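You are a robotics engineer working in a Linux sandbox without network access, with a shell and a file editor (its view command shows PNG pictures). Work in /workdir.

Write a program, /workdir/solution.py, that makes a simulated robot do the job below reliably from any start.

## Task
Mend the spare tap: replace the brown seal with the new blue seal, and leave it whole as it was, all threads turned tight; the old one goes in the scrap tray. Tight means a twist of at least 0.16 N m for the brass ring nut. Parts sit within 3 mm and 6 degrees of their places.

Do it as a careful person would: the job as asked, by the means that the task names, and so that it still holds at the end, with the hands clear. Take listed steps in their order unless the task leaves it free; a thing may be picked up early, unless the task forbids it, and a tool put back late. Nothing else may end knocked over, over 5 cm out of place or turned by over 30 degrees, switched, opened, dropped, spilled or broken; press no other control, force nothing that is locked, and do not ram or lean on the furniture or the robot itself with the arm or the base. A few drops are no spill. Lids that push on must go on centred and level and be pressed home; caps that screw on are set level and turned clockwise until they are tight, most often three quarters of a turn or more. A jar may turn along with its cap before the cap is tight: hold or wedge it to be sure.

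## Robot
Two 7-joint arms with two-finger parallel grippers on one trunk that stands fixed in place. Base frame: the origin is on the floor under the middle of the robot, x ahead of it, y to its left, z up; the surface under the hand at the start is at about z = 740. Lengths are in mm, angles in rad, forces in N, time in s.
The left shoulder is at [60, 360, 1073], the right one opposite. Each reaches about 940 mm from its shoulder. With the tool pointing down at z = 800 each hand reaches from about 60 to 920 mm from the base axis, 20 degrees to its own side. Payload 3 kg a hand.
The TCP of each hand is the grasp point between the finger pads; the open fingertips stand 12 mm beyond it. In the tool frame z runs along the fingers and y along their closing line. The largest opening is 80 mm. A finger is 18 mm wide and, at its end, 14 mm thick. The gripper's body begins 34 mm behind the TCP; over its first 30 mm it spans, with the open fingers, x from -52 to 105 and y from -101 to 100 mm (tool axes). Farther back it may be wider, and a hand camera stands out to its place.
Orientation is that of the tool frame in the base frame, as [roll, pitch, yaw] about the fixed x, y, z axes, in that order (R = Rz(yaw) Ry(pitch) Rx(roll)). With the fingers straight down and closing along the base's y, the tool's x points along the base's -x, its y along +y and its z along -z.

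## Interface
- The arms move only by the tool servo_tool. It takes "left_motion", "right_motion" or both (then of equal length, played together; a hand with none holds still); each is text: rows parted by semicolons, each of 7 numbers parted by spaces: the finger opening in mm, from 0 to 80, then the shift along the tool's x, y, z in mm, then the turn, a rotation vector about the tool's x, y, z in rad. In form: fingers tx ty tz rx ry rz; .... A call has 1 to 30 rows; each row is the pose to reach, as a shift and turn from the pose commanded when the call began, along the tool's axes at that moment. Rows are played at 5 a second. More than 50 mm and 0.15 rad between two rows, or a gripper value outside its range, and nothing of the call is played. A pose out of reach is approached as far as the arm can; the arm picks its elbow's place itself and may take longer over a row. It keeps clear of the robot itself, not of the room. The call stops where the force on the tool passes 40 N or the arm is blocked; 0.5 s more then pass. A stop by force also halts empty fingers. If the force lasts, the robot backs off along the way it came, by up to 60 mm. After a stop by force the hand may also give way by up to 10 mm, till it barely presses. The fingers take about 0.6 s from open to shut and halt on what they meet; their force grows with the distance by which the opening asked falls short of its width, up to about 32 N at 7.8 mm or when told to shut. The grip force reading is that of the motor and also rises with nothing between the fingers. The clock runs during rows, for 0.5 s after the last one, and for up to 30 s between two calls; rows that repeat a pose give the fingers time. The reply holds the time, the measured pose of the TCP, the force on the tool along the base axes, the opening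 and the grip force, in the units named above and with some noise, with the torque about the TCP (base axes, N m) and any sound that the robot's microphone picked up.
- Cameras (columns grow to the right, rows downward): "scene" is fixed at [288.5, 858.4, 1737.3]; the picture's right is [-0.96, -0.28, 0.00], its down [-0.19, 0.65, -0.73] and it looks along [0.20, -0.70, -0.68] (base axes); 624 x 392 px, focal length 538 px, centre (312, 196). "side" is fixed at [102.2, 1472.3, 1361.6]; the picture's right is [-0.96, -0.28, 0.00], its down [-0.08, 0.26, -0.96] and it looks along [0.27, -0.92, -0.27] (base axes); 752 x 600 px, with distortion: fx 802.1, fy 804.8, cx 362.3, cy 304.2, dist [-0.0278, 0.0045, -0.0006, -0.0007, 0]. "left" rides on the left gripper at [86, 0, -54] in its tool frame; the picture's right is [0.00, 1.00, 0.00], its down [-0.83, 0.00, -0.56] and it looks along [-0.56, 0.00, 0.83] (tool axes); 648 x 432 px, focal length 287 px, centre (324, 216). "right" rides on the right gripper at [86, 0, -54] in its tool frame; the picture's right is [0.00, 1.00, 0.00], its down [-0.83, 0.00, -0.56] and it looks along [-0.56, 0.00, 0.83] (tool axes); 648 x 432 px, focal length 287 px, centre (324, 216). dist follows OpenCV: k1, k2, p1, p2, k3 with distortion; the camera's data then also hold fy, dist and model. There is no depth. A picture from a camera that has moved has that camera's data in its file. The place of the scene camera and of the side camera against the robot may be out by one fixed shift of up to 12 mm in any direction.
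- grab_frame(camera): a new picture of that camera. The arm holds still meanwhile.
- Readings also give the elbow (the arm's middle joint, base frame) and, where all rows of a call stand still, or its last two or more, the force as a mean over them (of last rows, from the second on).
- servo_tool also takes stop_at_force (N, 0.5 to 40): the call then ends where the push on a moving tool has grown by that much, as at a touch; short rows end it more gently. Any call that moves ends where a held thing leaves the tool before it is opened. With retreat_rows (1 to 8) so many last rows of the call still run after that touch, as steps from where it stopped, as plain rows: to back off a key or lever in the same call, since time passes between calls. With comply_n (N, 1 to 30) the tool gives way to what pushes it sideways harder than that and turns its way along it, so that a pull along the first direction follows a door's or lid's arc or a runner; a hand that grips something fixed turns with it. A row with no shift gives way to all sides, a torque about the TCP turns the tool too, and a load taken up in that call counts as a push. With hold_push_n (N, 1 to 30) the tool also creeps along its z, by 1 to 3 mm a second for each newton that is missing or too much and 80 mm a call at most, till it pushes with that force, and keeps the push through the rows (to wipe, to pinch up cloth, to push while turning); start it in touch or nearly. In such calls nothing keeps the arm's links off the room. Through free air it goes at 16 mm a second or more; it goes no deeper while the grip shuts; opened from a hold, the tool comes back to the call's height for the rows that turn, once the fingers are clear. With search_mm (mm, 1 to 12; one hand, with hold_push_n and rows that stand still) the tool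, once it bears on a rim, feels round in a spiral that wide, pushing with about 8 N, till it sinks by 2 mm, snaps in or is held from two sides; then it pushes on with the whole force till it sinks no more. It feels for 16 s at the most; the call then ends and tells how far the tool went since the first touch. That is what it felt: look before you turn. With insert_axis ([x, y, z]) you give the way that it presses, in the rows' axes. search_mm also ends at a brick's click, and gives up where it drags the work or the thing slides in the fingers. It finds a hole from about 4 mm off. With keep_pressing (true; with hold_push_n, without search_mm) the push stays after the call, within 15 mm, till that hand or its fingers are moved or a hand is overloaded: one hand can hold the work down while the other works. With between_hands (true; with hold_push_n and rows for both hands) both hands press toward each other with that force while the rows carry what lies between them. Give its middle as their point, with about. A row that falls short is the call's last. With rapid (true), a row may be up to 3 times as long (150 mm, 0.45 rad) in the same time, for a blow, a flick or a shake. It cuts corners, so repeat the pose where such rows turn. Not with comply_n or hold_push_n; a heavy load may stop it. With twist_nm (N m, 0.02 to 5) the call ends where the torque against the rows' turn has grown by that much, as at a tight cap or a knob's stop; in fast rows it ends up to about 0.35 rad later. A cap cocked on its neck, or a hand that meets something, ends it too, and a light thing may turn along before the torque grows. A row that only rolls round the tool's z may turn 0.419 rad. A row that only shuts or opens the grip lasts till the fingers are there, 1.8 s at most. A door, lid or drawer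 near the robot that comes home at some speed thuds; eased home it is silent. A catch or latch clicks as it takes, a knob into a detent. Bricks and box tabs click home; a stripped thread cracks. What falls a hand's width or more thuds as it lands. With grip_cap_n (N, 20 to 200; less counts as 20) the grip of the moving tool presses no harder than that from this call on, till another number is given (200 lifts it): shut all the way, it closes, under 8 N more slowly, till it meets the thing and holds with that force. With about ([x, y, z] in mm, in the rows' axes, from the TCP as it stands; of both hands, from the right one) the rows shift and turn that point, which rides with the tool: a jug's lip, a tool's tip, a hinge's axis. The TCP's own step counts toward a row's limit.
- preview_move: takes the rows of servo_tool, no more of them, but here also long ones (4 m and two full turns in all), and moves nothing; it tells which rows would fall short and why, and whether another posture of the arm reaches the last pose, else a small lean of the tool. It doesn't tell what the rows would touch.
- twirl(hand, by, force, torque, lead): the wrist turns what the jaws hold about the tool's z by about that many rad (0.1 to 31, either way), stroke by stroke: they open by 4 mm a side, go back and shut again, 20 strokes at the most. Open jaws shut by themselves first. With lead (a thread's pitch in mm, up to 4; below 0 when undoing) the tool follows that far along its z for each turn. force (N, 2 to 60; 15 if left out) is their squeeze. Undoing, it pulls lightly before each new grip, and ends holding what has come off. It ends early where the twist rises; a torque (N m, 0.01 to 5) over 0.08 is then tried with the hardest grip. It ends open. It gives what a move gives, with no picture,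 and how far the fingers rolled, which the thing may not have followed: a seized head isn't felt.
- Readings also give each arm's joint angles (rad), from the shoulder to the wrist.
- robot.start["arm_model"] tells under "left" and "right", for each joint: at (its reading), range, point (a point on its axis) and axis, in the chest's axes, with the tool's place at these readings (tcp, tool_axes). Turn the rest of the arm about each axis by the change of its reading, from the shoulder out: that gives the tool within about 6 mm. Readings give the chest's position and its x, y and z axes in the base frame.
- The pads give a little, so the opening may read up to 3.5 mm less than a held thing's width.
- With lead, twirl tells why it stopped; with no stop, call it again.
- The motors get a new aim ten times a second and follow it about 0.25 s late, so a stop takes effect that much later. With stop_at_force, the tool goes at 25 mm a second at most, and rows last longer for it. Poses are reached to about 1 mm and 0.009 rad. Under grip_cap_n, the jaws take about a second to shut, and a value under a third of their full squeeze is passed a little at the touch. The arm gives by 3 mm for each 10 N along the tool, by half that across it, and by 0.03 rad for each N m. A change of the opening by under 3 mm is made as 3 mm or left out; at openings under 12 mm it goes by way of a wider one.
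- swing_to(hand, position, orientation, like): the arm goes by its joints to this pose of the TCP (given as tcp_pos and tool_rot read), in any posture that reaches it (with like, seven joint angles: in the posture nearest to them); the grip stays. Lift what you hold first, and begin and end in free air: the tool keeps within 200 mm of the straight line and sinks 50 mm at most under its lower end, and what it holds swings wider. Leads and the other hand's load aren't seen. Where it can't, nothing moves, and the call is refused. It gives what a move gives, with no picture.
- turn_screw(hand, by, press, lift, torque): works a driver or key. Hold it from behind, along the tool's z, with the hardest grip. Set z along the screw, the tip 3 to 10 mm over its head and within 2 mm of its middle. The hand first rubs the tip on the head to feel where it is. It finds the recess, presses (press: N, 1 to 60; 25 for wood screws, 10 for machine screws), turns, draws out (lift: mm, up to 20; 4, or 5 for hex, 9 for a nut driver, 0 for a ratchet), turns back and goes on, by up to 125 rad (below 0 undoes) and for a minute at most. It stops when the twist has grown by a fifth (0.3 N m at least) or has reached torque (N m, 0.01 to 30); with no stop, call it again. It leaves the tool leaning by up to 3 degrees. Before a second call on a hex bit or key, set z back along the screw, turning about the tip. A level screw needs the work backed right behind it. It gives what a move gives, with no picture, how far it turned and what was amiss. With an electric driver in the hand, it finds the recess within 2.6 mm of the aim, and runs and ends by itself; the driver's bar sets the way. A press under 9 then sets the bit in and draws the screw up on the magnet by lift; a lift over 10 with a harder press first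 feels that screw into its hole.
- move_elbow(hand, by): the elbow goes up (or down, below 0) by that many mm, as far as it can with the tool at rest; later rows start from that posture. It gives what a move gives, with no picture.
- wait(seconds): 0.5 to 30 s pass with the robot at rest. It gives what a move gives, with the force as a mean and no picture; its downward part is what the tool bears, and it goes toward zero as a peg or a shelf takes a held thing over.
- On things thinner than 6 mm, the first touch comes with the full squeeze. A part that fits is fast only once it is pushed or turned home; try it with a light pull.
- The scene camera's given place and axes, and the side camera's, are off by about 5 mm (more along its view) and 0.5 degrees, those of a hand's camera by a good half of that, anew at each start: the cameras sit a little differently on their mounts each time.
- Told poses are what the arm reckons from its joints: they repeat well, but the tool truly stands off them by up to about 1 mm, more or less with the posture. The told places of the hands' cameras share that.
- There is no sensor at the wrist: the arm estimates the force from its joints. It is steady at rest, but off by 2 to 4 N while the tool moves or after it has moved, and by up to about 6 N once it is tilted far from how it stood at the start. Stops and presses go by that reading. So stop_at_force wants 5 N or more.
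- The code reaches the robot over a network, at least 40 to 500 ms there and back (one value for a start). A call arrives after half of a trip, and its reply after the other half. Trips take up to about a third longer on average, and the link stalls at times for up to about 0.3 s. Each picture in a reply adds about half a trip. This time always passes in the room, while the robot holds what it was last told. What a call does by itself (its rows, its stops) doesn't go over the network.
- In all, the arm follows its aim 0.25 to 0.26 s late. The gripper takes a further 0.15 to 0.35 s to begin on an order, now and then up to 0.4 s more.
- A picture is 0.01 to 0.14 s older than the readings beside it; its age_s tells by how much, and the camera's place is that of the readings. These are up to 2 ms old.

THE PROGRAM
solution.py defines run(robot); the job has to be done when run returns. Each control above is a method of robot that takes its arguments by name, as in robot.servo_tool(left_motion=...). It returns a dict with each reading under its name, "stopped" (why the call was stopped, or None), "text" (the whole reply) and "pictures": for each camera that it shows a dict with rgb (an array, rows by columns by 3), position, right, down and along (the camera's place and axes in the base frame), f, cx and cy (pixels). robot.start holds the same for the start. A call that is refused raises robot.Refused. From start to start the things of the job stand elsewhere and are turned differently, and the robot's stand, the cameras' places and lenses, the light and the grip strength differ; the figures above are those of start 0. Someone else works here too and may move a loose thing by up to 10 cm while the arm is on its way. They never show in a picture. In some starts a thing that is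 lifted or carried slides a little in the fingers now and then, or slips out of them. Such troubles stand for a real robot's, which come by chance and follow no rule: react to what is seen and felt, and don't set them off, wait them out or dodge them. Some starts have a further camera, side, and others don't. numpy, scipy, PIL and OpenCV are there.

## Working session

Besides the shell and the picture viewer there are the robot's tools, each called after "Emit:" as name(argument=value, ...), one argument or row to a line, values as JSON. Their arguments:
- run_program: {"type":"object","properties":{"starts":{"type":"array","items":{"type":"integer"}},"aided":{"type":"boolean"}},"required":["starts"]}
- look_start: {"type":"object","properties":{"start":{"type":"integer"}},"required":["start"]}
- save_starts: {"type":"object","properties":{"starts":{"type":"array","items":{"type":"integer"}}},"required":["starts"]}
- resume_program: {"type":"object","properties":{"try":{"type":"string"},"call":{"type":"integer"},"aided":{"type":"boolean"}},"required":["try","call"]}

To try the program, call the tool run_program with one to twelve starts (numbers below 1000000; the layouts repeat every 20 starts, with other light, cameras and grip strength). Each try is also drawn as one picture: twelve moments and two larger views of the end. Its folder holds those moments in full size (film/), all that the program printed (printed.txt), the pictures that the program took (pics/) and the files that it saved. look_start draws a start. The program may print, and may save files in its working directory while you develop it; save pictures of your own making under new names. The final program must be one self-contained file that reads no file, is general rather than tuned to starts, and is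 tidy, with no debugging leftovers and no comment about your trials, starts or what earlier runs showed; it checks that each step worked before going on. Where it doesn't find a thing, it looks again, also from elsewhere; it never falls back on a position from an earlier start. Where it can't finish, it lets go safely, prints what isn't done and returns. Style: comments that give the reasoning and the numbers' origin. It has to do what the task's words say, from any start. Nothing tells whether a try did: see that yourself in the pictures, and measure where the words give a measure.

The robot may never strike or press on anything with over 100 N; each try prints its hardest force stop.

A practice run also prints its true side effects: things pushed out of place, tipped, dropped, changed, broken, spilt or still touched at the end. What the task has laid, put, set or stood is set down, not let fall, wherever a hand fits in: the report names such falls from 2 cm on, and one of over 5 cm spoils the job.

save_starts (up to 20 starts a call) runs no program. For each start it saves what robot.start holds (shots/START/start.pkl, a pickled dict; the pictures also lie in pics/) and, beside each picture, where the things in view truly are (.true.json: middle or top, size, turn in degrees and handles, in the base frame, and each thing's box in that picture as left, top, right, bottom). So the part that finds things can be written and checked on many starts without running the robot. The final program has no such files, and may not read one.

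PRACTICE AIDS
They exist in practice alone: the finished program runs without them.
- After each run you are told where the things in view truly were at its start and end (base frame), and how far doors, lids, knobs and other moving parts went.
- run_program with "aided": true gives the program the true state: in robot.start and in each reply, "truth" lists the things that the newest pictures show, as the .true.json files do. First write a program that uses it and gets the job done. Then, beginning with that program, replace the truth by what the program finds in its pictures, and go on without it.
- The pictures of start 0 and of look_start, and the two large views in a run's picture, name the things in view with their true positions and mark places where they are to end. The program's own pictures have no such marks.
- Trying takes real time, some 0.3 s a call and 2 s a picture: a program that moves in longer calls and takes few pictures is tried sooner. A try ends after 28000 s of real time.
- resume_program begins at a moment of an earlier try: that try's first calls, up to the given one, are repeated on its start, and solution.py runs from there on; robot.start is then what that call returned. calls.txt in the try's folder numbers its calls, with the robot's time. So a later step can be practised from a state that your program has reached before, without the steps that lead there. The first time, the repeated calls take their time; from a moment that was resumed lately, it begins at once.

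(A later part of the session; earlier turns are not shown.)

View /tmp/m.png

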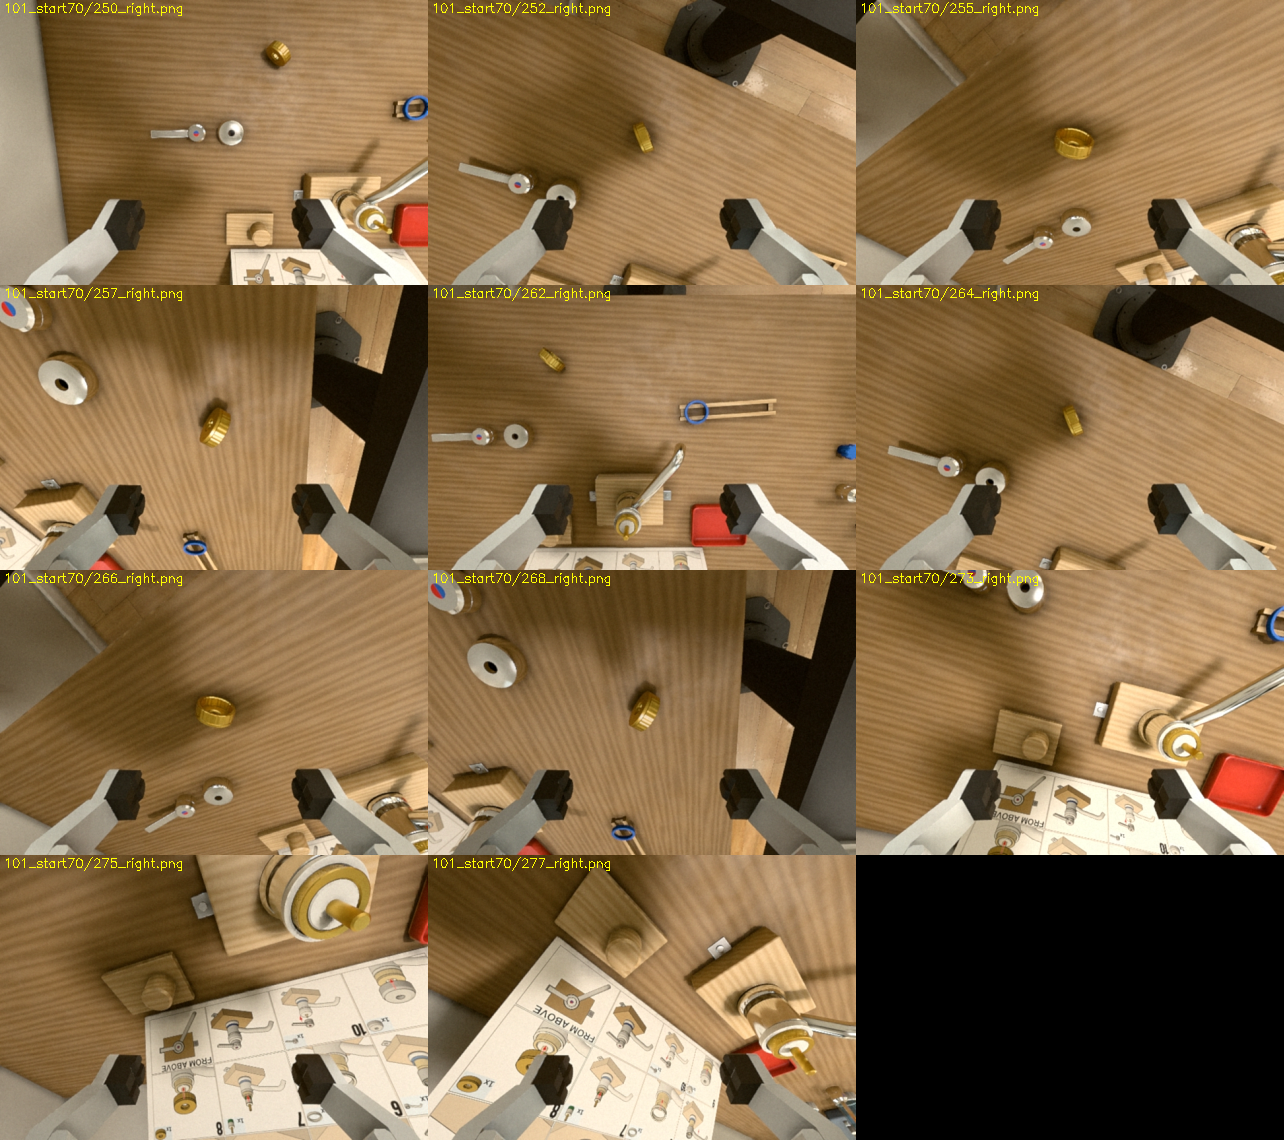

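```bash
cd /workdir && cat dev/lab.py; cat dev/h12.py | head -50; grep -n "SEEN\b.*=\|PLAIN\b.*=" src/*.py; sed -n '/^def outline/,/^def confirm/p' src/b_vision.py
```

```text
# helpers for offline work on logged runs
import sys, glob, pickle, json, time
import numpy as np, cv2
sys.path.insert(0,'/workdir/dev')
exec(''.join(open(f).read() for f in sorted(glob.glob('/workdir/src/*.py'))))
np.set_printoptions(precision=1, suppress=True, linewidth=200)
NAMES = {'handle': 'chrome handle', 'dome': 'dome cover', 'ring nut': 'ring nut', 'slip ring': 'slip ring', 'spout': 'swivel spout', 'brown seal': 'brown seal', 'blue seal': 'blue seal'}
def load(run):
    d='/workdir/runs/'+run
    L=pickle.load(open(d+'/log.pkl','rb')); pics=sorted(glob.glob(d+'/pics/*.png')); pics=pics[len(pics)-len(L):]
    for e,p in zip(L,pics): e['file']=p; e['run']=run
    return L
def view_of(e):
    j=json.load(open(e['file'][:-4]+'.json')); j=j.get('camera',j) if isinstance(j.get('camera'),dict) else j
    j['rgb']=cv2.imread(e['file'])[:,:,::-1]
    shift=e['shift'] if e['shift'] is not None else np.array(j['position'])-e['at']-e['axes']@CAMERA
    return View(j,shift,e['mount'])
def truth(e,name):
    t=[v for k,v in e['truth'].items() if NAMES.get(name,name) in k]
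    return t[0] if t else None
def draw(v,shape,p,size=150,sc=2,text=''):
    P,T,_=outline(shape,p,v.eye); px=v.project(p.base+P); c=np.clip(px.mean(0),-50,[700,480]).astype(int)
    im=cv2.resize(np.pad(v.rgb[:,:,::-1],((300,300),(300,300),(0,0)))[c[1]+300-size//2:c[1]+300+size//2,c[0]+300-size//2:c[0]+300+size//2].astype(np.uint8),None,fx=sc,fy=sc,interpolation=cv2.INTER_CUBIC)
    for q in px: cv2.circle(im,tuple(np.round((q-c+size//2+0.5)*sc-0.5).astype(int).tolist()),1,(0,255,0),-1)
    cv2.putText(im,text,(3,12),0,0.42,(0,255,255),1)
    return im
def crop(v,point,size=150,sc=2,text=''):
    c=np.clip(v.project(point),-50,[700,480]).astype(int)
    im=cv2.resize(np.pad(v.rgb[:,:,::-1],((300,300),(300,300),(0,0)))[c[1]+300-size//2:c[1]+300+size//2,c[0]+300-size//2:c[0]+300+size//2].astype(np.uint8),None,fx=sc,fy=sc,interpolation=cv2.INTER_CUBIC)
    cv2.putText(im,text,(3,12),0,0.42,(0,255,255),1)
    return im
def sheet(ims,n=5,f='/tmp/m.png'):
    ims=list(ims)
    while len(ims)%n: ims.append(ims[0]*0)
    cv2.imwrite(f,np.vstack([np.hstack(ims[i:i+n]) for i in range(0,len(ims),n)]))
def ortho(views,centre,half=(420,760),sc=0.8):
    xs=np.arange(half[0],-half[0],-1/sc); ys=np.arange(half[1],-half[1],-1/sc)
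    P=np.stack([*np.meshgrid(xs+centre[0],ys+centre[1],indexing='ij'),np.full((len(xs),len(ys)),TABLE)],-1)
    out=np.zeros(P.shape,np.float32); best=np.full(P.shape[:2],1e9)
    for v in views:
        px=v.project(P); ok=v.shows(P)&(px[...,1]<290); d=np.linalg.norm(P-v.eye,axis=-1)
        m=ok&(d<best); out[m]=sample(v.rgb,px)[m]; best[m]=d[m]
    im=out[:,:,::-1].astype(np.uint8).copy()
    for y in range(-700,701,100):
        u=int((half[1]-y)*sc); cv2.line(im,(u,0),(u,8),(0,255,255)); cv2.putText(im,str(y),(u-12,20),0,0.35,(0,255,255),1)
    for x in range(-400,401,100):
        u=int((half[0]-x)*sc); cv2.line(im,(0,u),(8,u),(0,255,255)); cv2.putText(im,str(x),(10,u+4),0,0.35,(0,255,255),1)
    return im
# regression of the bench search on logged views: h12.py FIRSTRUN names
exec(open('/workdir/dev/lab.py').read())
import os
from multiprocessing import Pool
P={p.name:p for p in (HANDLE,DOME,NUT,SLIP_RING,SPOUT,OLD_SEAL,NEW_SEAL)}
cases=[]; seen=set()
for d in sorted(glob.glob('/workdir/runs/*')):
    run=os.path.basename(d)
    if int(run[:3])<int(sys.argv[1]) or not os.path.exists(d+'/log.pkl') or not os.path.exists(d+'/trace.txt'): continue
    try: L=load(run)
    except Exception: continue
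    tr=open(d+'/trace.txt').read().split('\n')
    first=[e for e in L if e['tag'].startswith('survey') and 'overview' in e['tag']]
    if len(first)<2: continue
    for k,e in enumerate(L[:-2]):
        if 'sightings' in e['tag']: ov=e
        if e['tag'].endswith('look_on_bench/look_down/view') and 'look_round' in L[k+1]['tag']:
            step=[l for l in tr if l.startswith('##') and int(l.split()[1])<e['n']]
            name=([n for n in NAMES if n in step[-1]] or ['blue seal'])[0]
            if not any(x in name for x in sys.argv[2].split(',')): continue
            t=truth(e,name) or truth(L[k+1],name)
            if not t or not view_of(L[k+1]).shows(np.array(t['centre'],float)): continue
            key=(run,name,tuple(np.round(np.array(t['centre'])/5)))
            if key in seen or (t['tilt']<2 and 'blue' in name): continue
            seen.add(key); cases.append((run,first,ov,e,L[k+1],L[k+2],name,t))
def one(c):
    run,first,ov,a,b,c,name,t=c
    part=P[name]; t0=time.time(); v=view_of(a); views=[view_of(b),view_of(c)]; now=view_of(ov)
    before=min((view_of(e) for e in first),key=lambda w:np.linalg.norm(w.eye-now.eye))
    mask=tints(now)[1] if part is NEW_SEAL else new_edges(now,before); marks=KDTree(np.argwhere(mask)[:,::-1])
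    def allowed(shape,pose):
        points=pose.base+outline(shape,pose,now.eye)[0]
        return np.mean(marks.query(now.project(points))[0]<4)>0.6 and min(pose.base[2],*points[:,2])>TABLE-8
    place=now.on_level(now.project(np.array(t['centre'],float)),TABLE+15)+[4,-3,0]
    rough=find_from_afar(v,part,place,allowed); fine=None
    if rough: fine=find_lying(views,part,*sight_box(v,rough.at(0,0,part.face[1]/2),10),allowed)
    def err(p): return p.at(*{'handle': [37.2, 0, 18.3], 'spout': [78, 0, 41.5]}.get(part.name, [0, 0, part.face[1] / 2]))-t['centre']
    rep=lambda p: p and 'err %s lean %.0f s %.2f'%(err(p),p.lean,p.score)
    tilt=t['tilt'] if part.below else min(t['tilt'],180-t['tilt'])
    bad=not fine or np.linalg.norm(err(fine))>6 or abs(fine.lean-tilt)>10
    return '%s %s %d %s z%d tilt %d | %s | %s %.0fs'%('BAD' if bad else '   ',run,a['n'],name,t['centre'][2],t['tilt'],rep(rough),rep(fine),time.time()-t0)
cv2.setNumThreads(1)
print(len(cases),'cases',flush=True)
with Pool(2) as pool:
    for r in pool.imap(one,cases): print(r,flush=True)
src/b_vision.py:8:SEEN = 0.4                  # a part in plain view scores 0.5 to 0.9, bare wood under 0.3
src/b_vision.py:10:PLAIN = 0.55                # no other posture will beat a fit as good as this
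def outline(shape, pose, eye):
    """Points (from the pose's base) and tangents of the edges that an eye there sees, and
    whether each point follows a spin about the axis: circles look the same at any spin."""
    axis, eye = pose.axis, eye - pose.base
    near = unit(np.cross(axis, np.cross(eye, axis)) + 1e-6 * pose.frame[:, 0])
    side = np.cross(axis, near)
    points, tangents, spins = [], [], []
    mouths = [(radius, height, 0, 180) for radius, height, end in shape.mouths
              if end * unit(eye - height * axis) @ axis > 0.2]
    for radius, height, first, last in shape.circles + mouths:
        count = max(3, round((last - first) / 180 * (8 + 0.8 * radius)))
        half = np.radians(first + (last - first) * (np.arange(count) + 0.5) / count)
        angle = np.r_[half, -half][:, None]
        points.append(radius * (np.cos(angle) * near + np.sin(angle) * side) + height * axis)
        tangents.append(np.cos(angle) * side - np.sin(angle) * near)
        spins.append(np.zeros(2 * count))
    # All parts are symmetric in y; on one that lies on its side, y is counted upward.
    frame = pose.frame * [1, np.copysign(1, pose.frame[2, 1]), 1]
    for start, end, radius in shape.rods:
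        start, end = frame @ start, frame @ end
        flank = radius * unit(np.cross(end - start, eye - start))
        for offset in (flank, -flank) if radius else (0,):
            points.append(np.linspace(start, end, 14) + offset)
            tangents.append(np.tile(unit(end - start), (14, 1)))
            spins.append(np.ones(14))
    return np.vstack(points), np.vstack(tangents), np.concatenate(spins)


def fit(views, shape, guess, spread, along=np.eye(3), about=None, accept=None):
    """Fit a shape to one or more views; None if no pose passes accept.

    spread holds six half-ranges: shifts along the columns of `along` (mm), tilts about the
    first two columns of `about` (the same, unless given) and a spin about the shape's own axis
    (degrees). A grid over them finds the likely poses, the best few are drawn onto the edges by
    least squares, and the one with most support is returned.
    """
    spread, about = np.array(spread, float), along if about is None else about
    models = [(view, *outline(shape, guess, view.eye)) for view in views]
    pivot = guess.axis * np.mean([circle[1] for circle in shape.circles] or 0)

    def tilts(states):
        return Rotation.from_rotvec(np.radians(states[:, 3:5]) @ about[:, :2].T).as_matrix()

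    def turned(states, vectors, spins):
        angle = np.radians(states[:, 5, None, None]) * spins[:, None]
        if spread[5]:
            round_axis = np.cross(guess.axis, vectors)
            vectors = (vectors + np.sin(angle) * round_axis
                       + (1 - np.cos(angle)) * np.cross(guess.axis, round_axis))
        return vectors @ tilts(states).transpose(0, 2, 1)

    def moved(states, points, spins):
        shifts = guess.base + pivot + states[:, :3] @ along.T
        return turned(states, points - pivot, spins) + shifts[:, None]

    def support(states, blur, floor, every=1):
        total = 0
        for view, *model in models:
            points, tangents, spins = (values[::every] for values in model)
            where = moved(states, points, spins)
            shown = view.shows(where)
            marks = shown * view.support(where, turned(states, tangents, spins), blur, floor)
            total += marks.sum(1) / np.maximum(shown.sum(1), 0.7 * len(points))
        return total / len(models)

    def slopes(view, points, tangents, spins, state):
        """Pixels and normals of the outline, and how fast it moves across with each value."""
        where = moved(state[None], points, spins)[0]
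        pixels, normals = view.crossing(where, turned(state[None], tangents, spins)[0])
        motion = view.project(moved(state + 0.1 * np.eye(6), points, spins)) - pixels
        return pixels, normals, 10 * (view.shows(where) * (motion * normals).sum(-1)).T

    def refine(state):
        stiffness = np.diag(1 / np.maximum(spread, 1e-3) ** 2)
        for reach in (3, 2, 1.5, 1.5):
            rows = []
            for model in models:
                pixels, normals, slope = slopes(*model, state)
                rows.append(np.c_[slope, model[0].nearest_edge(pixels, normals, reach)])
            rows = np.vstack(rows)
            slope, miss, merit, step = rows[:, :6], rows[:, 6], rows[:, 7], np.zeros(6)
            for _ in range(4):
                weight = 0.3 * merit / (1 + ((miss - slope @ step) / 0.8) ** 2)
                step = np.linalg.solve(slope.T @ (slope * weight[:, None]) + stiffness,
                                       slope.T @ (weight * miss) - stiffness @ state)
            state = state + step
        return state

    def pose_of(state, score):
        spin = Rotation.from_rotvec(np.radians(state[5]) * guess.axis).as_matrix()
        return Pose(moved(state[None], np.zeros((1, 3)), np.zeros(1))[0, 0],
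                    tilts(state[None])[0] @ spin @ guess.frame, score)

    # Grid steps move the outline by about 2 px, the width of a blurred edge.
    speeds = [np.sqrt((slopes(*model, np.zeros(6))[2] ** 2).mean(0)) for model in models]
    steps = spread * np.max(speeds, axis=0) / 2.0
    while np.prod(2 * np.round(steps) + 1) > GRID_LIMIT:
        steps *= 0.93
    ticks = [np.linspace(-half, half, 2 * count + 1) if count else [0.0]
             for half, count in zip(spread, np.round(steps).astype(int))]
    grid = np.stack(np.meshgrid(*ticks, indexing='ij'), -1)
    states = grid.reshape(-1, 6)
    scores = np.concatenate([support(states[k:k + 4000], COARSE, EDGE_FLOOR / 2, 2)
                             for k in range(0, len(states), 4000)]).reshape(grid.shape[:-1])
    peaks = np.flatnonzero(scores == ndimage.maximum_filter(scores, 3))
    states = np.array([refine(states[k]) for k in peaks[np.argsort(-scores.flat[peaks])[:10]]])
    poses = map(pose_of, states, support(states, FINE, EDGE_FLOOR))
    return max(filter(accept, poses), key=lambda pose: pose.score, default=None)
```

```bash
cd /workdir && python dev/mk.py && wc -l solution.py src/*.py && awk 'length>100' solution.py | head; cat dev/h12.py; cat dev/lab.py
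```

```text
  1777 solution.py
   183 src/a_head.py
   211 src/b_vision.py
   242 src/c_find.py
   291 src/d_hand.py
   850 src/e_job.py
  3554 total
# regression of the bench search on logged views: h12.py FIRSTRUN names
exec(open('/workdir/dev/lab.py').read())
import os
from multiprocessing import Pool
P={p.name:p for p in (HANDLE,DOME,NUT,SLIP_RING,SPOUT,OLD_SEAL,NEW_SEAL)}
cases=[]; seen=set()
for d in sorted(glob.glob('/workdir/runs/*')):
    run=os.path.basename(d)
    if int(run[:3])<int(sys.argv[1]) or not os.path.exists(d+'/log.pkl') or not os.path.exists(d+'/trace.txt'): continue
    try: L=load(run)
    except Exception: continue
    tr=open(d+'/trace.txt').read().split('\n')
    first=[e for e in L if e['tag'].startswith('survey') and 'overview' in e['tag']]
    if len(first)<2: continue
    for k,e in enumerate(L[:-2]):
        if 'sightings' in e['tag']: ov=e
        if e['tag'].endswith('look_on_bench/look_down/view') and 'look_round' in L[k+1]['tag']:
            step=[l for l in tr if l.startswith('##') and int(l.split()[1])<e['n']]
            name=([n for n in NAMES if n in step[-1]] or ['blue seal'])[0]
            if not any(x in name for x in sys.argv[2].split(',')): continue
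            t=truth(e,name) or truth(L[k+1],name)
            if not t or not view_of(L[k+1]).shows(np.array(t['centre'],float)): continue
            key=(run,name,tuple(np.round(np.array(t['centre'])/5)))
            if key in seen or (t['tilt']<2 and 'blue' in name): continue
            seen.add(key); cases.append((run,first,ov,e,L[k+1],L[k+2],name,t))
def one(c):
    run,first,ov,a,b,c,name,t=c
    part=P[name]; t0=time.time(); v=view_of(a); views=[view_of(b),view_of(c)]; now=view_of(ov)
    before=min((view_of(e) for e in first),key=lambda w:np.linalg.norm(w.eye-now.eye))
    mask=tints(now)[1] if part is NEW_SEAL else new_edges(now,before); marks=KDTree(np.argwhere(mask)[:,::-1])
    def allowed(shape,pose):
        points=pose.base+outline(shape,pose,now.eye)[0]
        return np.mean(marks.query(now.project(points))[0]<4)>0.6 and min(pose.base[2],*points[:,2])>TABLE-8
    place=now.on_level(now.project(np.array(t['centre'],float)),TABLE+15)+[4,-3,0]
    rough=find_from_afar(v,part,place,allowed); fine=None
    if rough: fine=find_lying(views,part,*sight_box(v,rough.at(0,0,part.face[1]/2),10),allowed)
    def err(p): return p.at(*{'handle': [37.2, 0, 18.3], 'spout': [78, 0, 41.5]}.get(part.name, [0, 0, part.face[1] / 2]))-t['centre']
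    rep=lambda p: p and 'err %s lean %.0f s %.2f'%(err(p),p.lean,p.score)
    tilt=t['tilt'] if part.below else min(t['tilt'],180-t['tilt'])
    bad=not fine or np.linalg.norm(err(fine))>6 or abs(fine.lean-tilt)>10
    return '%s %s %d %s z%d tilt %d | %s | %s %.0fs'%('BAD' if bad else '   ',run,a['n'],name,t['centre'][2],t['tilt'],rep(rough),rep(fine),time.time()-t0)
cv2.setNumThreads(1)
print(len(cases),'cases',flush=True)
with Pool(2) as pool:
    for r in pool.imap(one,cases): print(r,flush=True)
# helpers for offline work on logged runs
import sys, glob, pickle, json, time
import numpy as np, cv2
sys.path.insert(0,'/workdir/dev')
exec(''.join(open(f).read() for f in sorted(glob.glob('/workdir/src/*.py'))))
np.set_printoptions(precision=1, suppress=True, linewidth=200)
NAMES = {'handle': 'chrome handle', 'dome': 'dome cover', 'ring nut': 'ring nut', 'slip ring': 'slip ring', 'spout': 'swivel spout', 'brown seal': 'brown seal', 'blue seal': 'blue seal'}
def load(run):
    d='/workdir/runs/'+run
    L=pickle.load(open(d+'/log.pkl','rb')); pics=sorted(glob.glob(d+'/pics/*.png')); pics=pics[len(pics)-len(L):]
    for e,p in zip(L,pics): e['file']=p; e['run']=run
    return L
def view_of(e):
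    j=json.load(open(e['file'][:-4]+'.json')); j=j.get('camera',j) if isinstance(j.get('camera'),dict) else j
    j['rgb']=cv2.imread(e['file'])[:,:,::-1]
    shift=e['shift'] if e['shift'] is not None else np.array(j['position'])-e['at']-e['axes']@CAMERA
    return View(j,shift,e['mount'])
def truth(e,name):
    t=[v for k,v in e['truth'].items() if NAMES.get(name,name) in k]
    return t[0] if t else None
def draw(v,shape,p,size=150,sc=2,text=''):
    P,T,_=outline(shape,p,v.eye); px=v.project(p.base+P); c=np.clip(px.mean(0),-50,[700,480]).astype(int)
    im=cv2.resize(np.pad(v.rgb[:,:,::-1],((300,300),(300,300),(0,0)))[c[1]+300-size//2:c[1]+300+size//2,c[0]+300-size//2:c[0]+300+size//2].astype(np.uint8),None,fx=sc,fy=sc,interpolation=cv2.INTER_CUBIC)
    for q in px: cv2.circle(im,tuple(np.round((q-c+size//2+0.5)*sc-0.5).astype(int).tolist()),1,(0,255,0),-1)
    cv2.putText(im,text,(3,12),0,0.42,(0,255,255),1)
    return im
def crop(v,point,size=150,sc=2,text=''):
    c=np.clip(v.project(point),-50,[700,480]).astype(int)
    im=cv2.resize(np.pad(v.rgb[:,:,::-1],((300,300),(300,300),(0,0)))[c[1]+300-size//2:c[1]+300+size//2,c[0]+300-size//2:c[0]+300+size//2].astype(np.uint8),None,fx=sc,fy=sc,interpolation=cv2.INTER_CUBIC)
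    cv2.putText(im,text,(3,12),0,0.42,(0,255,255),1)
    return im
def sheet(ims,n=5,f='/tmp/m.png'):
    ims=list(ims)
    while len(ims)%n: ims.append(ims[0]*0)
    cv2.imwrite(f,np.vstack([np.hstack(ims[i:i+n]) for i in range(0,len(ims),n)]))
def ortho(views,centre,half=(420,760),sc=0.8):
    xs=np.arange(half[0],-half[0],-1/sc); ys=np.arange(half[1],-half[1],-1/sc)
    P=np.stack([*np.meshgrid(xs+centre[0],ys+centre[1],indexing='ij'),np.full((len(xs),len(ys)),TABLE)],-1)
    out=np.zeros(P.shape,np.float32); best=np.full(P.shape[:2],1e9)
    for v in views:
        px=v.project(P); ok=v.shows(P)&(px[...,1]<290); d=np.linalg.norm(P-v.eye,axis=-1)
        m=ok&(d<best); out[m]=sample(v.rgb,px)[m]; best[m]=d[m]
    im=out[:,:,::-1].astype(np.uint8).copy()
    for y in range(-700,701,100):
        u=int((half[1]-y)*sc); cv2.line(im,(u,0),(u,8),(0,255,255)); cv2.putText(im,str(y),(u-12,20),0,0.35,(0,255,255),1)
    for x in range(-400,401,100):
        u=int((half[0]-x)*sc); cv2.line(im,(0,u),(8,u),(0,255,255)); cv2.putText(im,str(x),(10,u+4),0,0.35,(0,255,255),1)
    return im
```

```bash
cd /workdir && cat src/a_head.py src/c_find.py
```

```text
"""Mend the spare tap: strip it down, swap the brown seal for the blue one, and rebuild it.

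From the bottom up the tap is: flange, seal, spout sleeve, slip ring, ring nut, dome and handle.
All of them are threaded on a brass post, which ends in a thin stem. The right hand does the work;
the left one takes the old seal to the tray, which lies on its side. Things are found with the
hand cameras, and each step is checked by sight, touch, grip width or sound before the next.

Lengths are in mm, forces in N and angles in degrees, unless a name says otherwise.
"""
from collections import namedtuple
from functools import partial

import cv2
import numpy as np
from scipy import ndimage
from scipy.optimize import least_squares
from scipy.spatial import KDTree
from scipy.spatial.transform import Rotation

UP = np.array([0.0, 0.0, 1.0])
FLAT = np.array([1.0, 1.0, 0.0])


def unit(vector):
    return vector / np.linalg.norm(vector)


def level(heading):
    """A level frame whose x points along a heading."""
    return Rotation.from_euler('z', heading, degrees=True).as_matrix()


def leaning(heading, angle):
    """The same frame with its x dipped by an angle."""
    return Rotation.from_euler('ZY', [heading, angle], degrees=True).as_matrix()


def toward(heading):
    return level(heading)[:, 0]


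def heading_of(vector):
    return np.degrees(np.arctan2(vector[1], vector[0]))


def nearest_turn(angle, near, period=360):
    """The angle, give or take whole periods, that lies nearest to another."""
    return near + (angle - near + period / 2) % period - period / 2


def apart(one, other):
    """Distance as seen from above."""
    return np.linalg.norm((one - other) * FLAT, axis=-1)


def at_height(point, z):
    return point * FLAT + z * UP


class Pose(namedtuple('Pose', 'base frame score', defaults=(np.eye(3), 0.0))):
    """The middle of a part's underside, its frame (x along its lever or tube, z along its
    axis), and how well a picture bore that out."""

    @property
    def axis(self):
        return self.frame[:, 2]

    @property
    def heading(self):
        return heading_of(self.frame[:, 0])

    @property
    def lean(self):
        return np.degrees(np.arccos(np.clip(self.axis[2], -1, 1)))

    def at(self, x, y, z):
        """A point that is given in the part's frame."""
        return self.base + self.frame @ [x, y, z]

    def turned(self, point, turn):
        """Turned about a point by a rotation vector in degrees."""
        matrix = Rotation.from_rotvec(turn, degrees=True).as_matrix()
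        return Pose(point + matrix @ (self.base - point), matrix @ self.frame)


class Trouble(Exception):
    """A step did not work; it may be tried again."""


class Slip(Trouble):
    """A part has left the fingers at this pose."""

    def __init__(self, part, pose):
        super().__init__(f'the {part.name} slipped out of the fingers')
        self.part, self.pose = part, pose


# --------------------------------------------------------------------------
# The tap and its bench. These are the parts' own sizes, as the hand cameras
# and the grip measure them; where the things stand is found by looking.
# --------------------------------------------------------------------------

TABLE = 740.0               # given by the task
BLOCK_TOP = TABLE + 35      # the tap's wooden block, 145 along the lever and 100 across
POST_TOP, POST_RADIUS = TABLE + 115, 20
STEM_TOP = TABLE + 143      # the stem is 8 thick
PEG_PLATE = TABLE + 12      # the spout's parking peg is as thick as the post ...
PEG_TOP = TABLE + 46        # ... and stands on a plate of 110 by 80
RAILS = TABLE + 12          # the rest that the new seal comes on
TRAY_FLOOR, TRAY_RIM, TRAY_SIZE = TABLE + 4, TABLE + 22, (100, 130)
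CLEAR = TABLE + 205         # at this height of the TCP any held part passes over the stem
HIGH = CLEAR + 60           # for swings by the joints, which may sag by 50
PITCH, THREAD_TURNS = 1.5, 3    # of the nut's thread

# circles: radius, height over the underside, and the arc that can be seen (0 faces the camera).
# rods: straight edges (radius 0) or tubes, from one point to another in the part's frame.
# mouths: radius and height of openings that are seen only from the top (1) or the underside (-1).
Shape = namedtuple('Shape', 'circles rods mouths', defaults=((), ()))


def on_side(radius, height, rods=(), mouths=()):
    """The looks of a cylinder that lies on its side: two rims and the flanks between them."""
    rims = [(radius, 0, 0, 75), (radius, height, 0, 75)]
    return Shape(rims, [((0, 0, 0), (0, 0, height), radius), *rods], mouths)


# Blue over red is about 0.2 on brass, 0.8 on chrome and white plastic and 2 to 20 on the new seal.
# The limits leave room for a colour cast. The old seal is brown with pale scale, and the spout's
# narrow rim mirrors the post, so those two may show any colour but blue.
BRASS, GREY, BLUE, MIXED = (0, 0.62), (0.47, 1.6), (1.6, np.inf), (0, 1.3)

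# seat: height of the underside on the finished tap; slack: how far above that it may come to
# rest before it is pushed or turned home; hold: height of the TCP over the underside; width: what
# the grip reads; face: radius and height of a circle on its top that shows its colour; shape,
# below, beside: its looks upright, upside down and on its side (a ring needs only the first).
Part = namedtuple('Part', 'name seat slack hold width colour face shape below beside',
                  defaults=(None, None))

LEVER = [((30, side, 24.2), (85, side, 33.6), 0) for side in (-8, 8)]
LEVER_EDGE = [((24, 7, 20.5), (56, 7, 26), 2.7), ((58, 7, 26.3), (90, 7, 31.8), 2.7)]
TUBE = [((35, 0, 30.3), (140, 0, 68), 9.5)]

HANDLE = Part(
    'handle', TABLE + 129, 4, 19, 37.5, GREY, (11, 28),
    Shape([(5.75, 28, 0, 180), (16, 28, 0, 180), (19, 24.75, 30, 180)], LEVER),
    Shape([(19, 0, 0, 180), (4.8, 0, 0, 180)], LEVER), on_side(19, 26, LEVER_EDGE))
DOME = Part(
    'dome', TABLE + 104, 3.5, 16, 56.2, GREY, (16, 24),
    Shape([(26, 21.5, 0, 180), (7.5, 24.4, 0, 180), (28.5, 0, 0, 60)]),
    Shape([(28.5, 0, 0, 180), (26, 0, 0, 180), (7.5, 21, 60, 180)]),
    on_side(28, 22, mouths=[(7.5, 24.4, 1), (26, 0, -1)]))
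NUT = Part(
    'ring nut', TABLE + 104, 7.5, 16, 48.8, BRASS, (17, 17),
    Shape([(24.5, 17.2, 0, 180), (9, 16.6, 0, 180), (24.8, 0, 0, 60)]),
    Shape([(24.8, 0, 0, 180), (20.5, 0, 0, 180), (9, 12, 0, 180)]),
    on_side(24.8, 17, mouths=[(9, 17, 1), (20.5, 0, -1)]))
SPOUT = Part(
    'spout', TABLE + 59, 2.5, 40, 18.7, MIXED, (23.5, 37),
    Shape([(25.5, 35.5, 0, 180), (21.7, 36, 0, 180), (20.7, 35, 0, 180)], TUBE),
    Shape([(25.5, 0, 0, 180), (21, 0, 0, 180)], TUBE), on_side(25.5, 37, TUBE * 2))
SLIP_RING = Part('slip ring', TABLE + 96, 6, 14, 49.5, GREY, (23, 8), Shape(
    [(25, 8, 0, 180), (21, 8, 0, 180), (25.5, 0.5, 0, 60), (21, 0.5, 130, 180)]))
NEW_SEAL = Part('blue seal', TABLE + 51, 2, 14, 49.5, BLUE, (23.3, 8), SLIP_RING.shape)
# The old seal's top hardly stands out from the wood, so it is known by its dark flanks.
OLD_SEAL = NEW_SEAL._replace(name='brown seal', colour=MIXED, shape=Shape(
    [(25.3, 8, 0, 100), (21, 8, 80, 180), (25.3, 2.5, 0, 60), (21, 2.5, 120, 180)]))
SEALS = (OLD_SEAL, NEW_SEAL)
SQUASHED = 22.7             # what the grip reads on a seal with nothing inside it
LEVER_WIDTH = 15            # and on the handle's lever
TUBE_GRIP = 62              # the spout is held this far out, where its tube clears the block

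ASKEW, TOPPLED = 12, 35     # leans beyond which a part is not lying flat, or not standing at all

PLATE = [(-35, -39.5, 12), (75, -39.5, 12), (75, 39.5, 12), (-35, 39.5, 12)]
PEG = Shape([(17.1, 46, 0, 180)], [(PLATE[k - 1], PLATE[k], 0) for k in range(4)])

# What the hand camera sees down the held sleeve: the far side of its lower rim, which shows its
# tilt (counted twice, being short), and the top of the peg or the post, measured from the table.
HELD_SPOUT = SPOUT.shape._replace(circles=SPOUT.shape.circles + [(20.7, 1, 120, 180)] * 2)
PEG_END = Shape([(17.1, 46, 60, 180)])
POST_END = Shape([(14, 116, 60, 180), (19.5, 115.5, 90, 180)])




def confirm(view, shape, belief, spread, along=np.eye(3), trust=1.5):
    """The believed pose, unless the picture clearly speaks for another one within spread.

    Dead reckoning from the last grip is finer than a fit (about 1 mm and 2 degrees), so it is
    kept while the fit stays within trust (mm, and twice as many degrees) of it.
    """
    near = fit([view], shape, belief, np.minimum(spread, 1), along)
    wide = fit([view], shape, belief, spread, along)
    seen = wide if wide.score > near.score + 0.06 else near
    turn = np.degrees(Rotation.from_matrix(seen.frame @ belief.frame.T).magnitude())
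    if seen.score < SEEN or max(np.linalg.norm(seen.base - belief.base), turn / 2) < trust:
        return belief._replace(score=seen.score)
    return seen


def best(poses, least=SEEN):
    return max((pose for pose in poses if pose and pose.score > least),
               key=lambda pose: pose.score, default=None)


def with_heading(views, part, pose, spread=180):
    """The pose, spun so that the part's lever or tube lies on the edges in the views."""
    spun = fit(views, Shape([], part.shape.rods), pose, (0, 0, 0, 0, 0, spread))
    return pose._replace(frame=spun.frame)


def circle(radius, count=36):
    angles = np.arange(count) * 2 * np.pi / count
    return radius * np.c_[np.cos(angles), np.sin(angles), np.zeros(count)]


def has_colour(view, part, pose):
    face = pose.base + (circle(part.face[0]) + part.face[1] * UP) @ pose.frame.T
    if view.shows(face).mean() < 0.4:
        return False
    red, _, blue = view.colour(face)
    return part.colour[0] <= blue / (red + 1) < part.colour[1]


def tints(view):
    """Masks of the red and the blue pixels; the green terms keep orange wood out of the red."""
    red, green, blue = np.moveaxis(cv2.GaussianBlur(view.rgb, (0, 0), 0.7), 2, 0)
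    total = red + green + blue + 30
    return ((red - 1.5 * green - np.maximum(green - blue, 0)) / total > 0.07,
            (blue - red) / total > 0.14)


def blobs(mask, least):
    """The pixels (column, row) of each patch of a mask with at least so many."""
    count, labels, stats, _ = cv2.connectedComponentsWithStats(mask.astype(np.uint8))
    return [np.argwhere(labels == k)[:, ::-1] for k in range(1, count) if stats[k, 4] >= least]


def new_edges(view, before):
    """Mask of the edges that an earlier view from the same pose lacks; shadows are too soft to
    count. The arm misses that pose by a pixel or two, which moves the bench but not the fingers."""
    pixels = np.dstack(np.indices(view.rgb.shape[:2])[::-1])
    old = cv2.dilate(before.edges(FINE), np.ones((3, 3)))
    bench = 2 * sample(old, before.project(view.on_level(pixels, TABLE)))
    fingers = 0.6 * cv2.dilate(old, np.ones((7, 7)))
    mask = view.edges(FINE)[..., 2] > np.maximum(bench, fingers)[..., 2] + EDGE_FLOOR ** 2 / 2
    return ndimage.binary_opening(mask, np.ones((2, 2)))


def patches(mask, least):
    """The middles of the groups of at least so many pixels that lie close together in a mask."""
    groups = [blob[mask[blob[:, 1], blob[:, 0]] > 0]
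              for blob in blobs(cv2.dilate(mask, np.ones((9, 9))), least)]
    return [group.mean(0) for group in groups if len(group) >= least]


def find_handle(view, z):
    """The handle with its underside at height z, by the half red, half blue dot on its top."""
    top = z + HANDLE.face[1]
    reds, blues = ([(view.on_level(blob.mean(0), top), len(blob)) for blob in blobs(mask, 6)]
                   for mask in tints(view))
    # The halves' middles lie 5 apart, and the lever points square to the line between them.
    guesses = [Pose(at_height((red + blue) / 2, z), level(heading_of(red - blue) - 90))
               for red, red_area in reds for blue, blue_area in blues
               if 2.5 < apart(red, blue) < 9 and 0.25 < red_area / blue_area < 4]
    # The fit leaves the distance free, as an uncalibrated camera may be 8 off along its view.
    rays = [Rotation.align_vectors([guess.base + HANDLE.face[1] * UP - view.eye], [UP])[0]
            for guess in guesses]
    pose = best(fit([view], Shape(HANDLE.shape.circles), guess, (2, 2, 8, 0, 0, 0), ray.as_matrix())
                for guess, ray in zip(guesses, rays))
    return pose and pose._replace(
        base=at_height(view.on_level(view.project(pose.base + HANDLE.face[1] * UP), top), z))


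def postures(part):
    """The ways in which a part may have come to lie, in groups, the likeliest first: the shape
    that it then shows, its frame, and the three turns that a fit has to allow for."""
    def all_round(shape, roll, pitch, turns):
        return [(shape, frame, turns) for frame in Rotation.from_euler(
            'ZYX', [(heading, pitch, roll) for heading in range(0, 360, 30)], True).as_matrix()]

    ends = [(Shape(shape.circles), roll) for shape, roll in ((part.shape, 0), (part.below, 180))
            if shape]
    if part is SPOUT:
        # Either way up, it rests on its sleeve and on the end of its tube; one may lie higher.
        yield all_round(part.shape, 0, 17, (8, 8, 15)) + all_round(part.below, 180, -14, (8, 8, 15))
        yield [each for pitch in (0, 30) for each in all_round(part.shape, 0, pitch, (10, 8, 15))]
    else:
        yield [all_round(shape, roll, 0, (5, 5, 0))[0] for shape, roll in ends]
    if part.beside:
        # On its side, a lever or tube dips by about 6 degrees to touch the table.
        sides = [(90, 6), (-90, 6)] if part.shape.rods else [(90, 0)]
        yield [each for side in sides for each in all_round(part.beside, *side, (3, 15, 3))]
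    # Propped on something, it may lean by any angle.
    yield [each for shape, roll in ends for lean in (25, 55)
           for each in all_round(shape, roll + lean, 0, (15, 15, 0))]


def looks(part, pose):
    """The shape that a part shows from above in this pose."""
    if part.beside and pose.lean > 70:
        return part.beside if pose.lean < 110 else part.below
    return part.shape


def with_rod(views, part, pose):
    """Any ring would pass for a part's round end, so its lever or tube has to show too."""
    if not (pose and part.shape.rods):
        return pose
    rod = fit(views, Shape([], looks(part, pose).rods[-1:]), pose, (1, 1, 1, 0, 0, 0))
    return pose._replace(score=min(pose.score, rod.score + 0.2))


def find_lying(views, part, middle, spread, along, allowed):
    """The best fit of a part in any posture, with its middle within spread of a point."""
    def accept(shape, pose):
        likely = pose.lean > 70 or any(has_colour(view, part, pose) for view in views)
        return likely and allowed(shape, pose)

    found = Pose(middle)
    for group in postures(part):
        for shape, frame, turns in group:
            guess = Pose(middle - part.face[1] / 2 * frame[:, 2], frame)
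            pose = fit(views, shape, guess, (*spread, *turns), along, frame, partial(accept, shape))
            if pose and pose.score > found.score - 0.15:
                if part.shape.rods and not shape.rods:
                    pose = with_heading(views, part, pose)
                whole = looks(part, pose)
                pose = fit(views, whole, pose, (2, 2, 2, 3, 3, 3), accept=partial(accept, whole))
                pose = with_rod(views, part, pose)
                found = pose if pose and pose.score > found.score else found
        if found.score > PLAIN:
            break
    return found


def overhang(part):
    """How far the middle of a part's length is from its axis."""
    return max((end[0] for _, end, _ in part.shape.rods), default=0) / 2


def sight_box(view, point, reach):
    """The middle, spread and axes of a search round a line of sight. One view does not tell
    whether a thing lies on the table or on the block, so the search spans both heights."""
    middle = view.on_level(view.project(point), TABLE + 28)
    ray = view.eye - middle
    return middle, (reach, reach, 24), np.c_[np.eye(3)[:, :2], ray / ray[2]]


def find_from_afar(view, part, place, allowed):
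    """The likeliest pose of a part that has been sighted at a place."""
    box = sight_box(view, place, 25 + 1.3 * overhang(part))
    return best([find_lying([view], part, *box, allowed)], GLIMPSED)


def settled(pose, floor):
    """A pose that is nearly flat on a level face, made exact."""
    if pose.lean > ASKEW / 2 or abs(floor - pose.base[2]) > 5:
        return pose
    return Pose(at_height(pose.base, floor), level(pose.heading), pose.score)


def find_on_post(views, part, foot, top):
    """A part on an upright post, anywhere from its foot to its top, or hanging askew on its rim."""
    def accept(pose):
        # Seen edge-on, a circle would fit any straight line.
        return (apart(pose.at(0, 0, part.face[1] / 2), foot) < POST_RADIUS - 2
                and pose.base[2] > foot[2] - 3
                and all(unit(view.eye - pose.base) @ pose.axis > (0.1 if part in SEALS else 0.25)
                        and has_colour(view, part, pose) for view in views))

    rim = at_height(foot, min(top, POST_TOP))
    for view in views:
        view.post = rim
    circles, span = Shape(part.shape.circles), (top - foot[2]) / 2
    poses = [fit(views, circles, Pose(foot + span * UP), (1, 1, span, 4, 4, 0), accept=accept)]
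    poses += [fit(views, circles, Pose(np.maximum(rim, foot) + 3 * UP, leaning(heading, 28)),
                  (12, 12, 12, 16, 16, 0), about=level(heading), accept=accept)
              for heading in range(0, 360, 45)]
    if part.shape.rods:
        poses = [fit(views, part.shape, with_heading(views, part, pose), (1, 1, 3, 3, 3, 3),
                     accept=accept) for pose in poses if pose]
    return best((with_rod(views, part, pose) for pose in poses),
                GLIMPSED if part is NEW_SEAL else SEEN)


def find_tray(view):
    """The middle of the red patch that has the tray's size, or None."""
    for blob in sorted(blobs(tints(view)[0], 800), key=len, reverse=True):
        rim = view.on_level(blob, TRAY_RIM)[:, :2].astype(np.float32)
        middle, sides, _ = cv2.minAreaRect(rim)
        if np.allclose(sorted(sides), TRAY_SIZE, atol=16):
            return np.array([*middle, TRAY_FLOOR])
    return None


def clutter(view, spot):
    """The share of the table round a spot that shows edges stronger than wood grain."""
    points = spot + np.vstack([circle(radius, 2 * radius) for radius in range(5, 56, 5)])
    strength = sample(view.edges(COARSE), view.project(points))[:, 2]
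    return np.mean((strength > EDGE_FLOOR ** 2) | ~view.shows(points))


def calibrate(views, shift, guess):
    """The tap's axis and the camera's mount error, from views of the handle from several sides.

    A mount error turns with the hand and the handle does not, which tells the two apart.
    """
    dot = HANDLE.face[1] * UP
    sightings = [(view, find_handle(view, HANDLE.seat)) for view in views]
    sightings = [(view, view.project(pose.base + dot)) for view, pose in sightings
                 if pose and apart(pose.base, guess) < 25]
    if len(sightings) < len(views) - 2:
        raise Trouble('the handle cannot be made out from all sides')

    def misses(values):
        for view, _ in sightings:
            view.place(shift, values[2:])
        point = np.array([*values[:2], HANDLE.seat]) + dot
        pixels = [(view.project(point) - pixel) / 0.7 for view, pixel in sightings]
        # The task puts the mount error at about 3 mm (more along the view) and a quarter degree.
        return np.r_[np.concatenate(pixels), values[2:] / [2.5, 2.5, 5, 0.004, 0.004, 0.004]]

    values = least_squares(misses, np.r_[guess[:2], np.zeros(6)], x_scale=[1] * 5 + [0.003] * 3).x
    return np.array([*values[:2], 0.0]), values[2:]
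```

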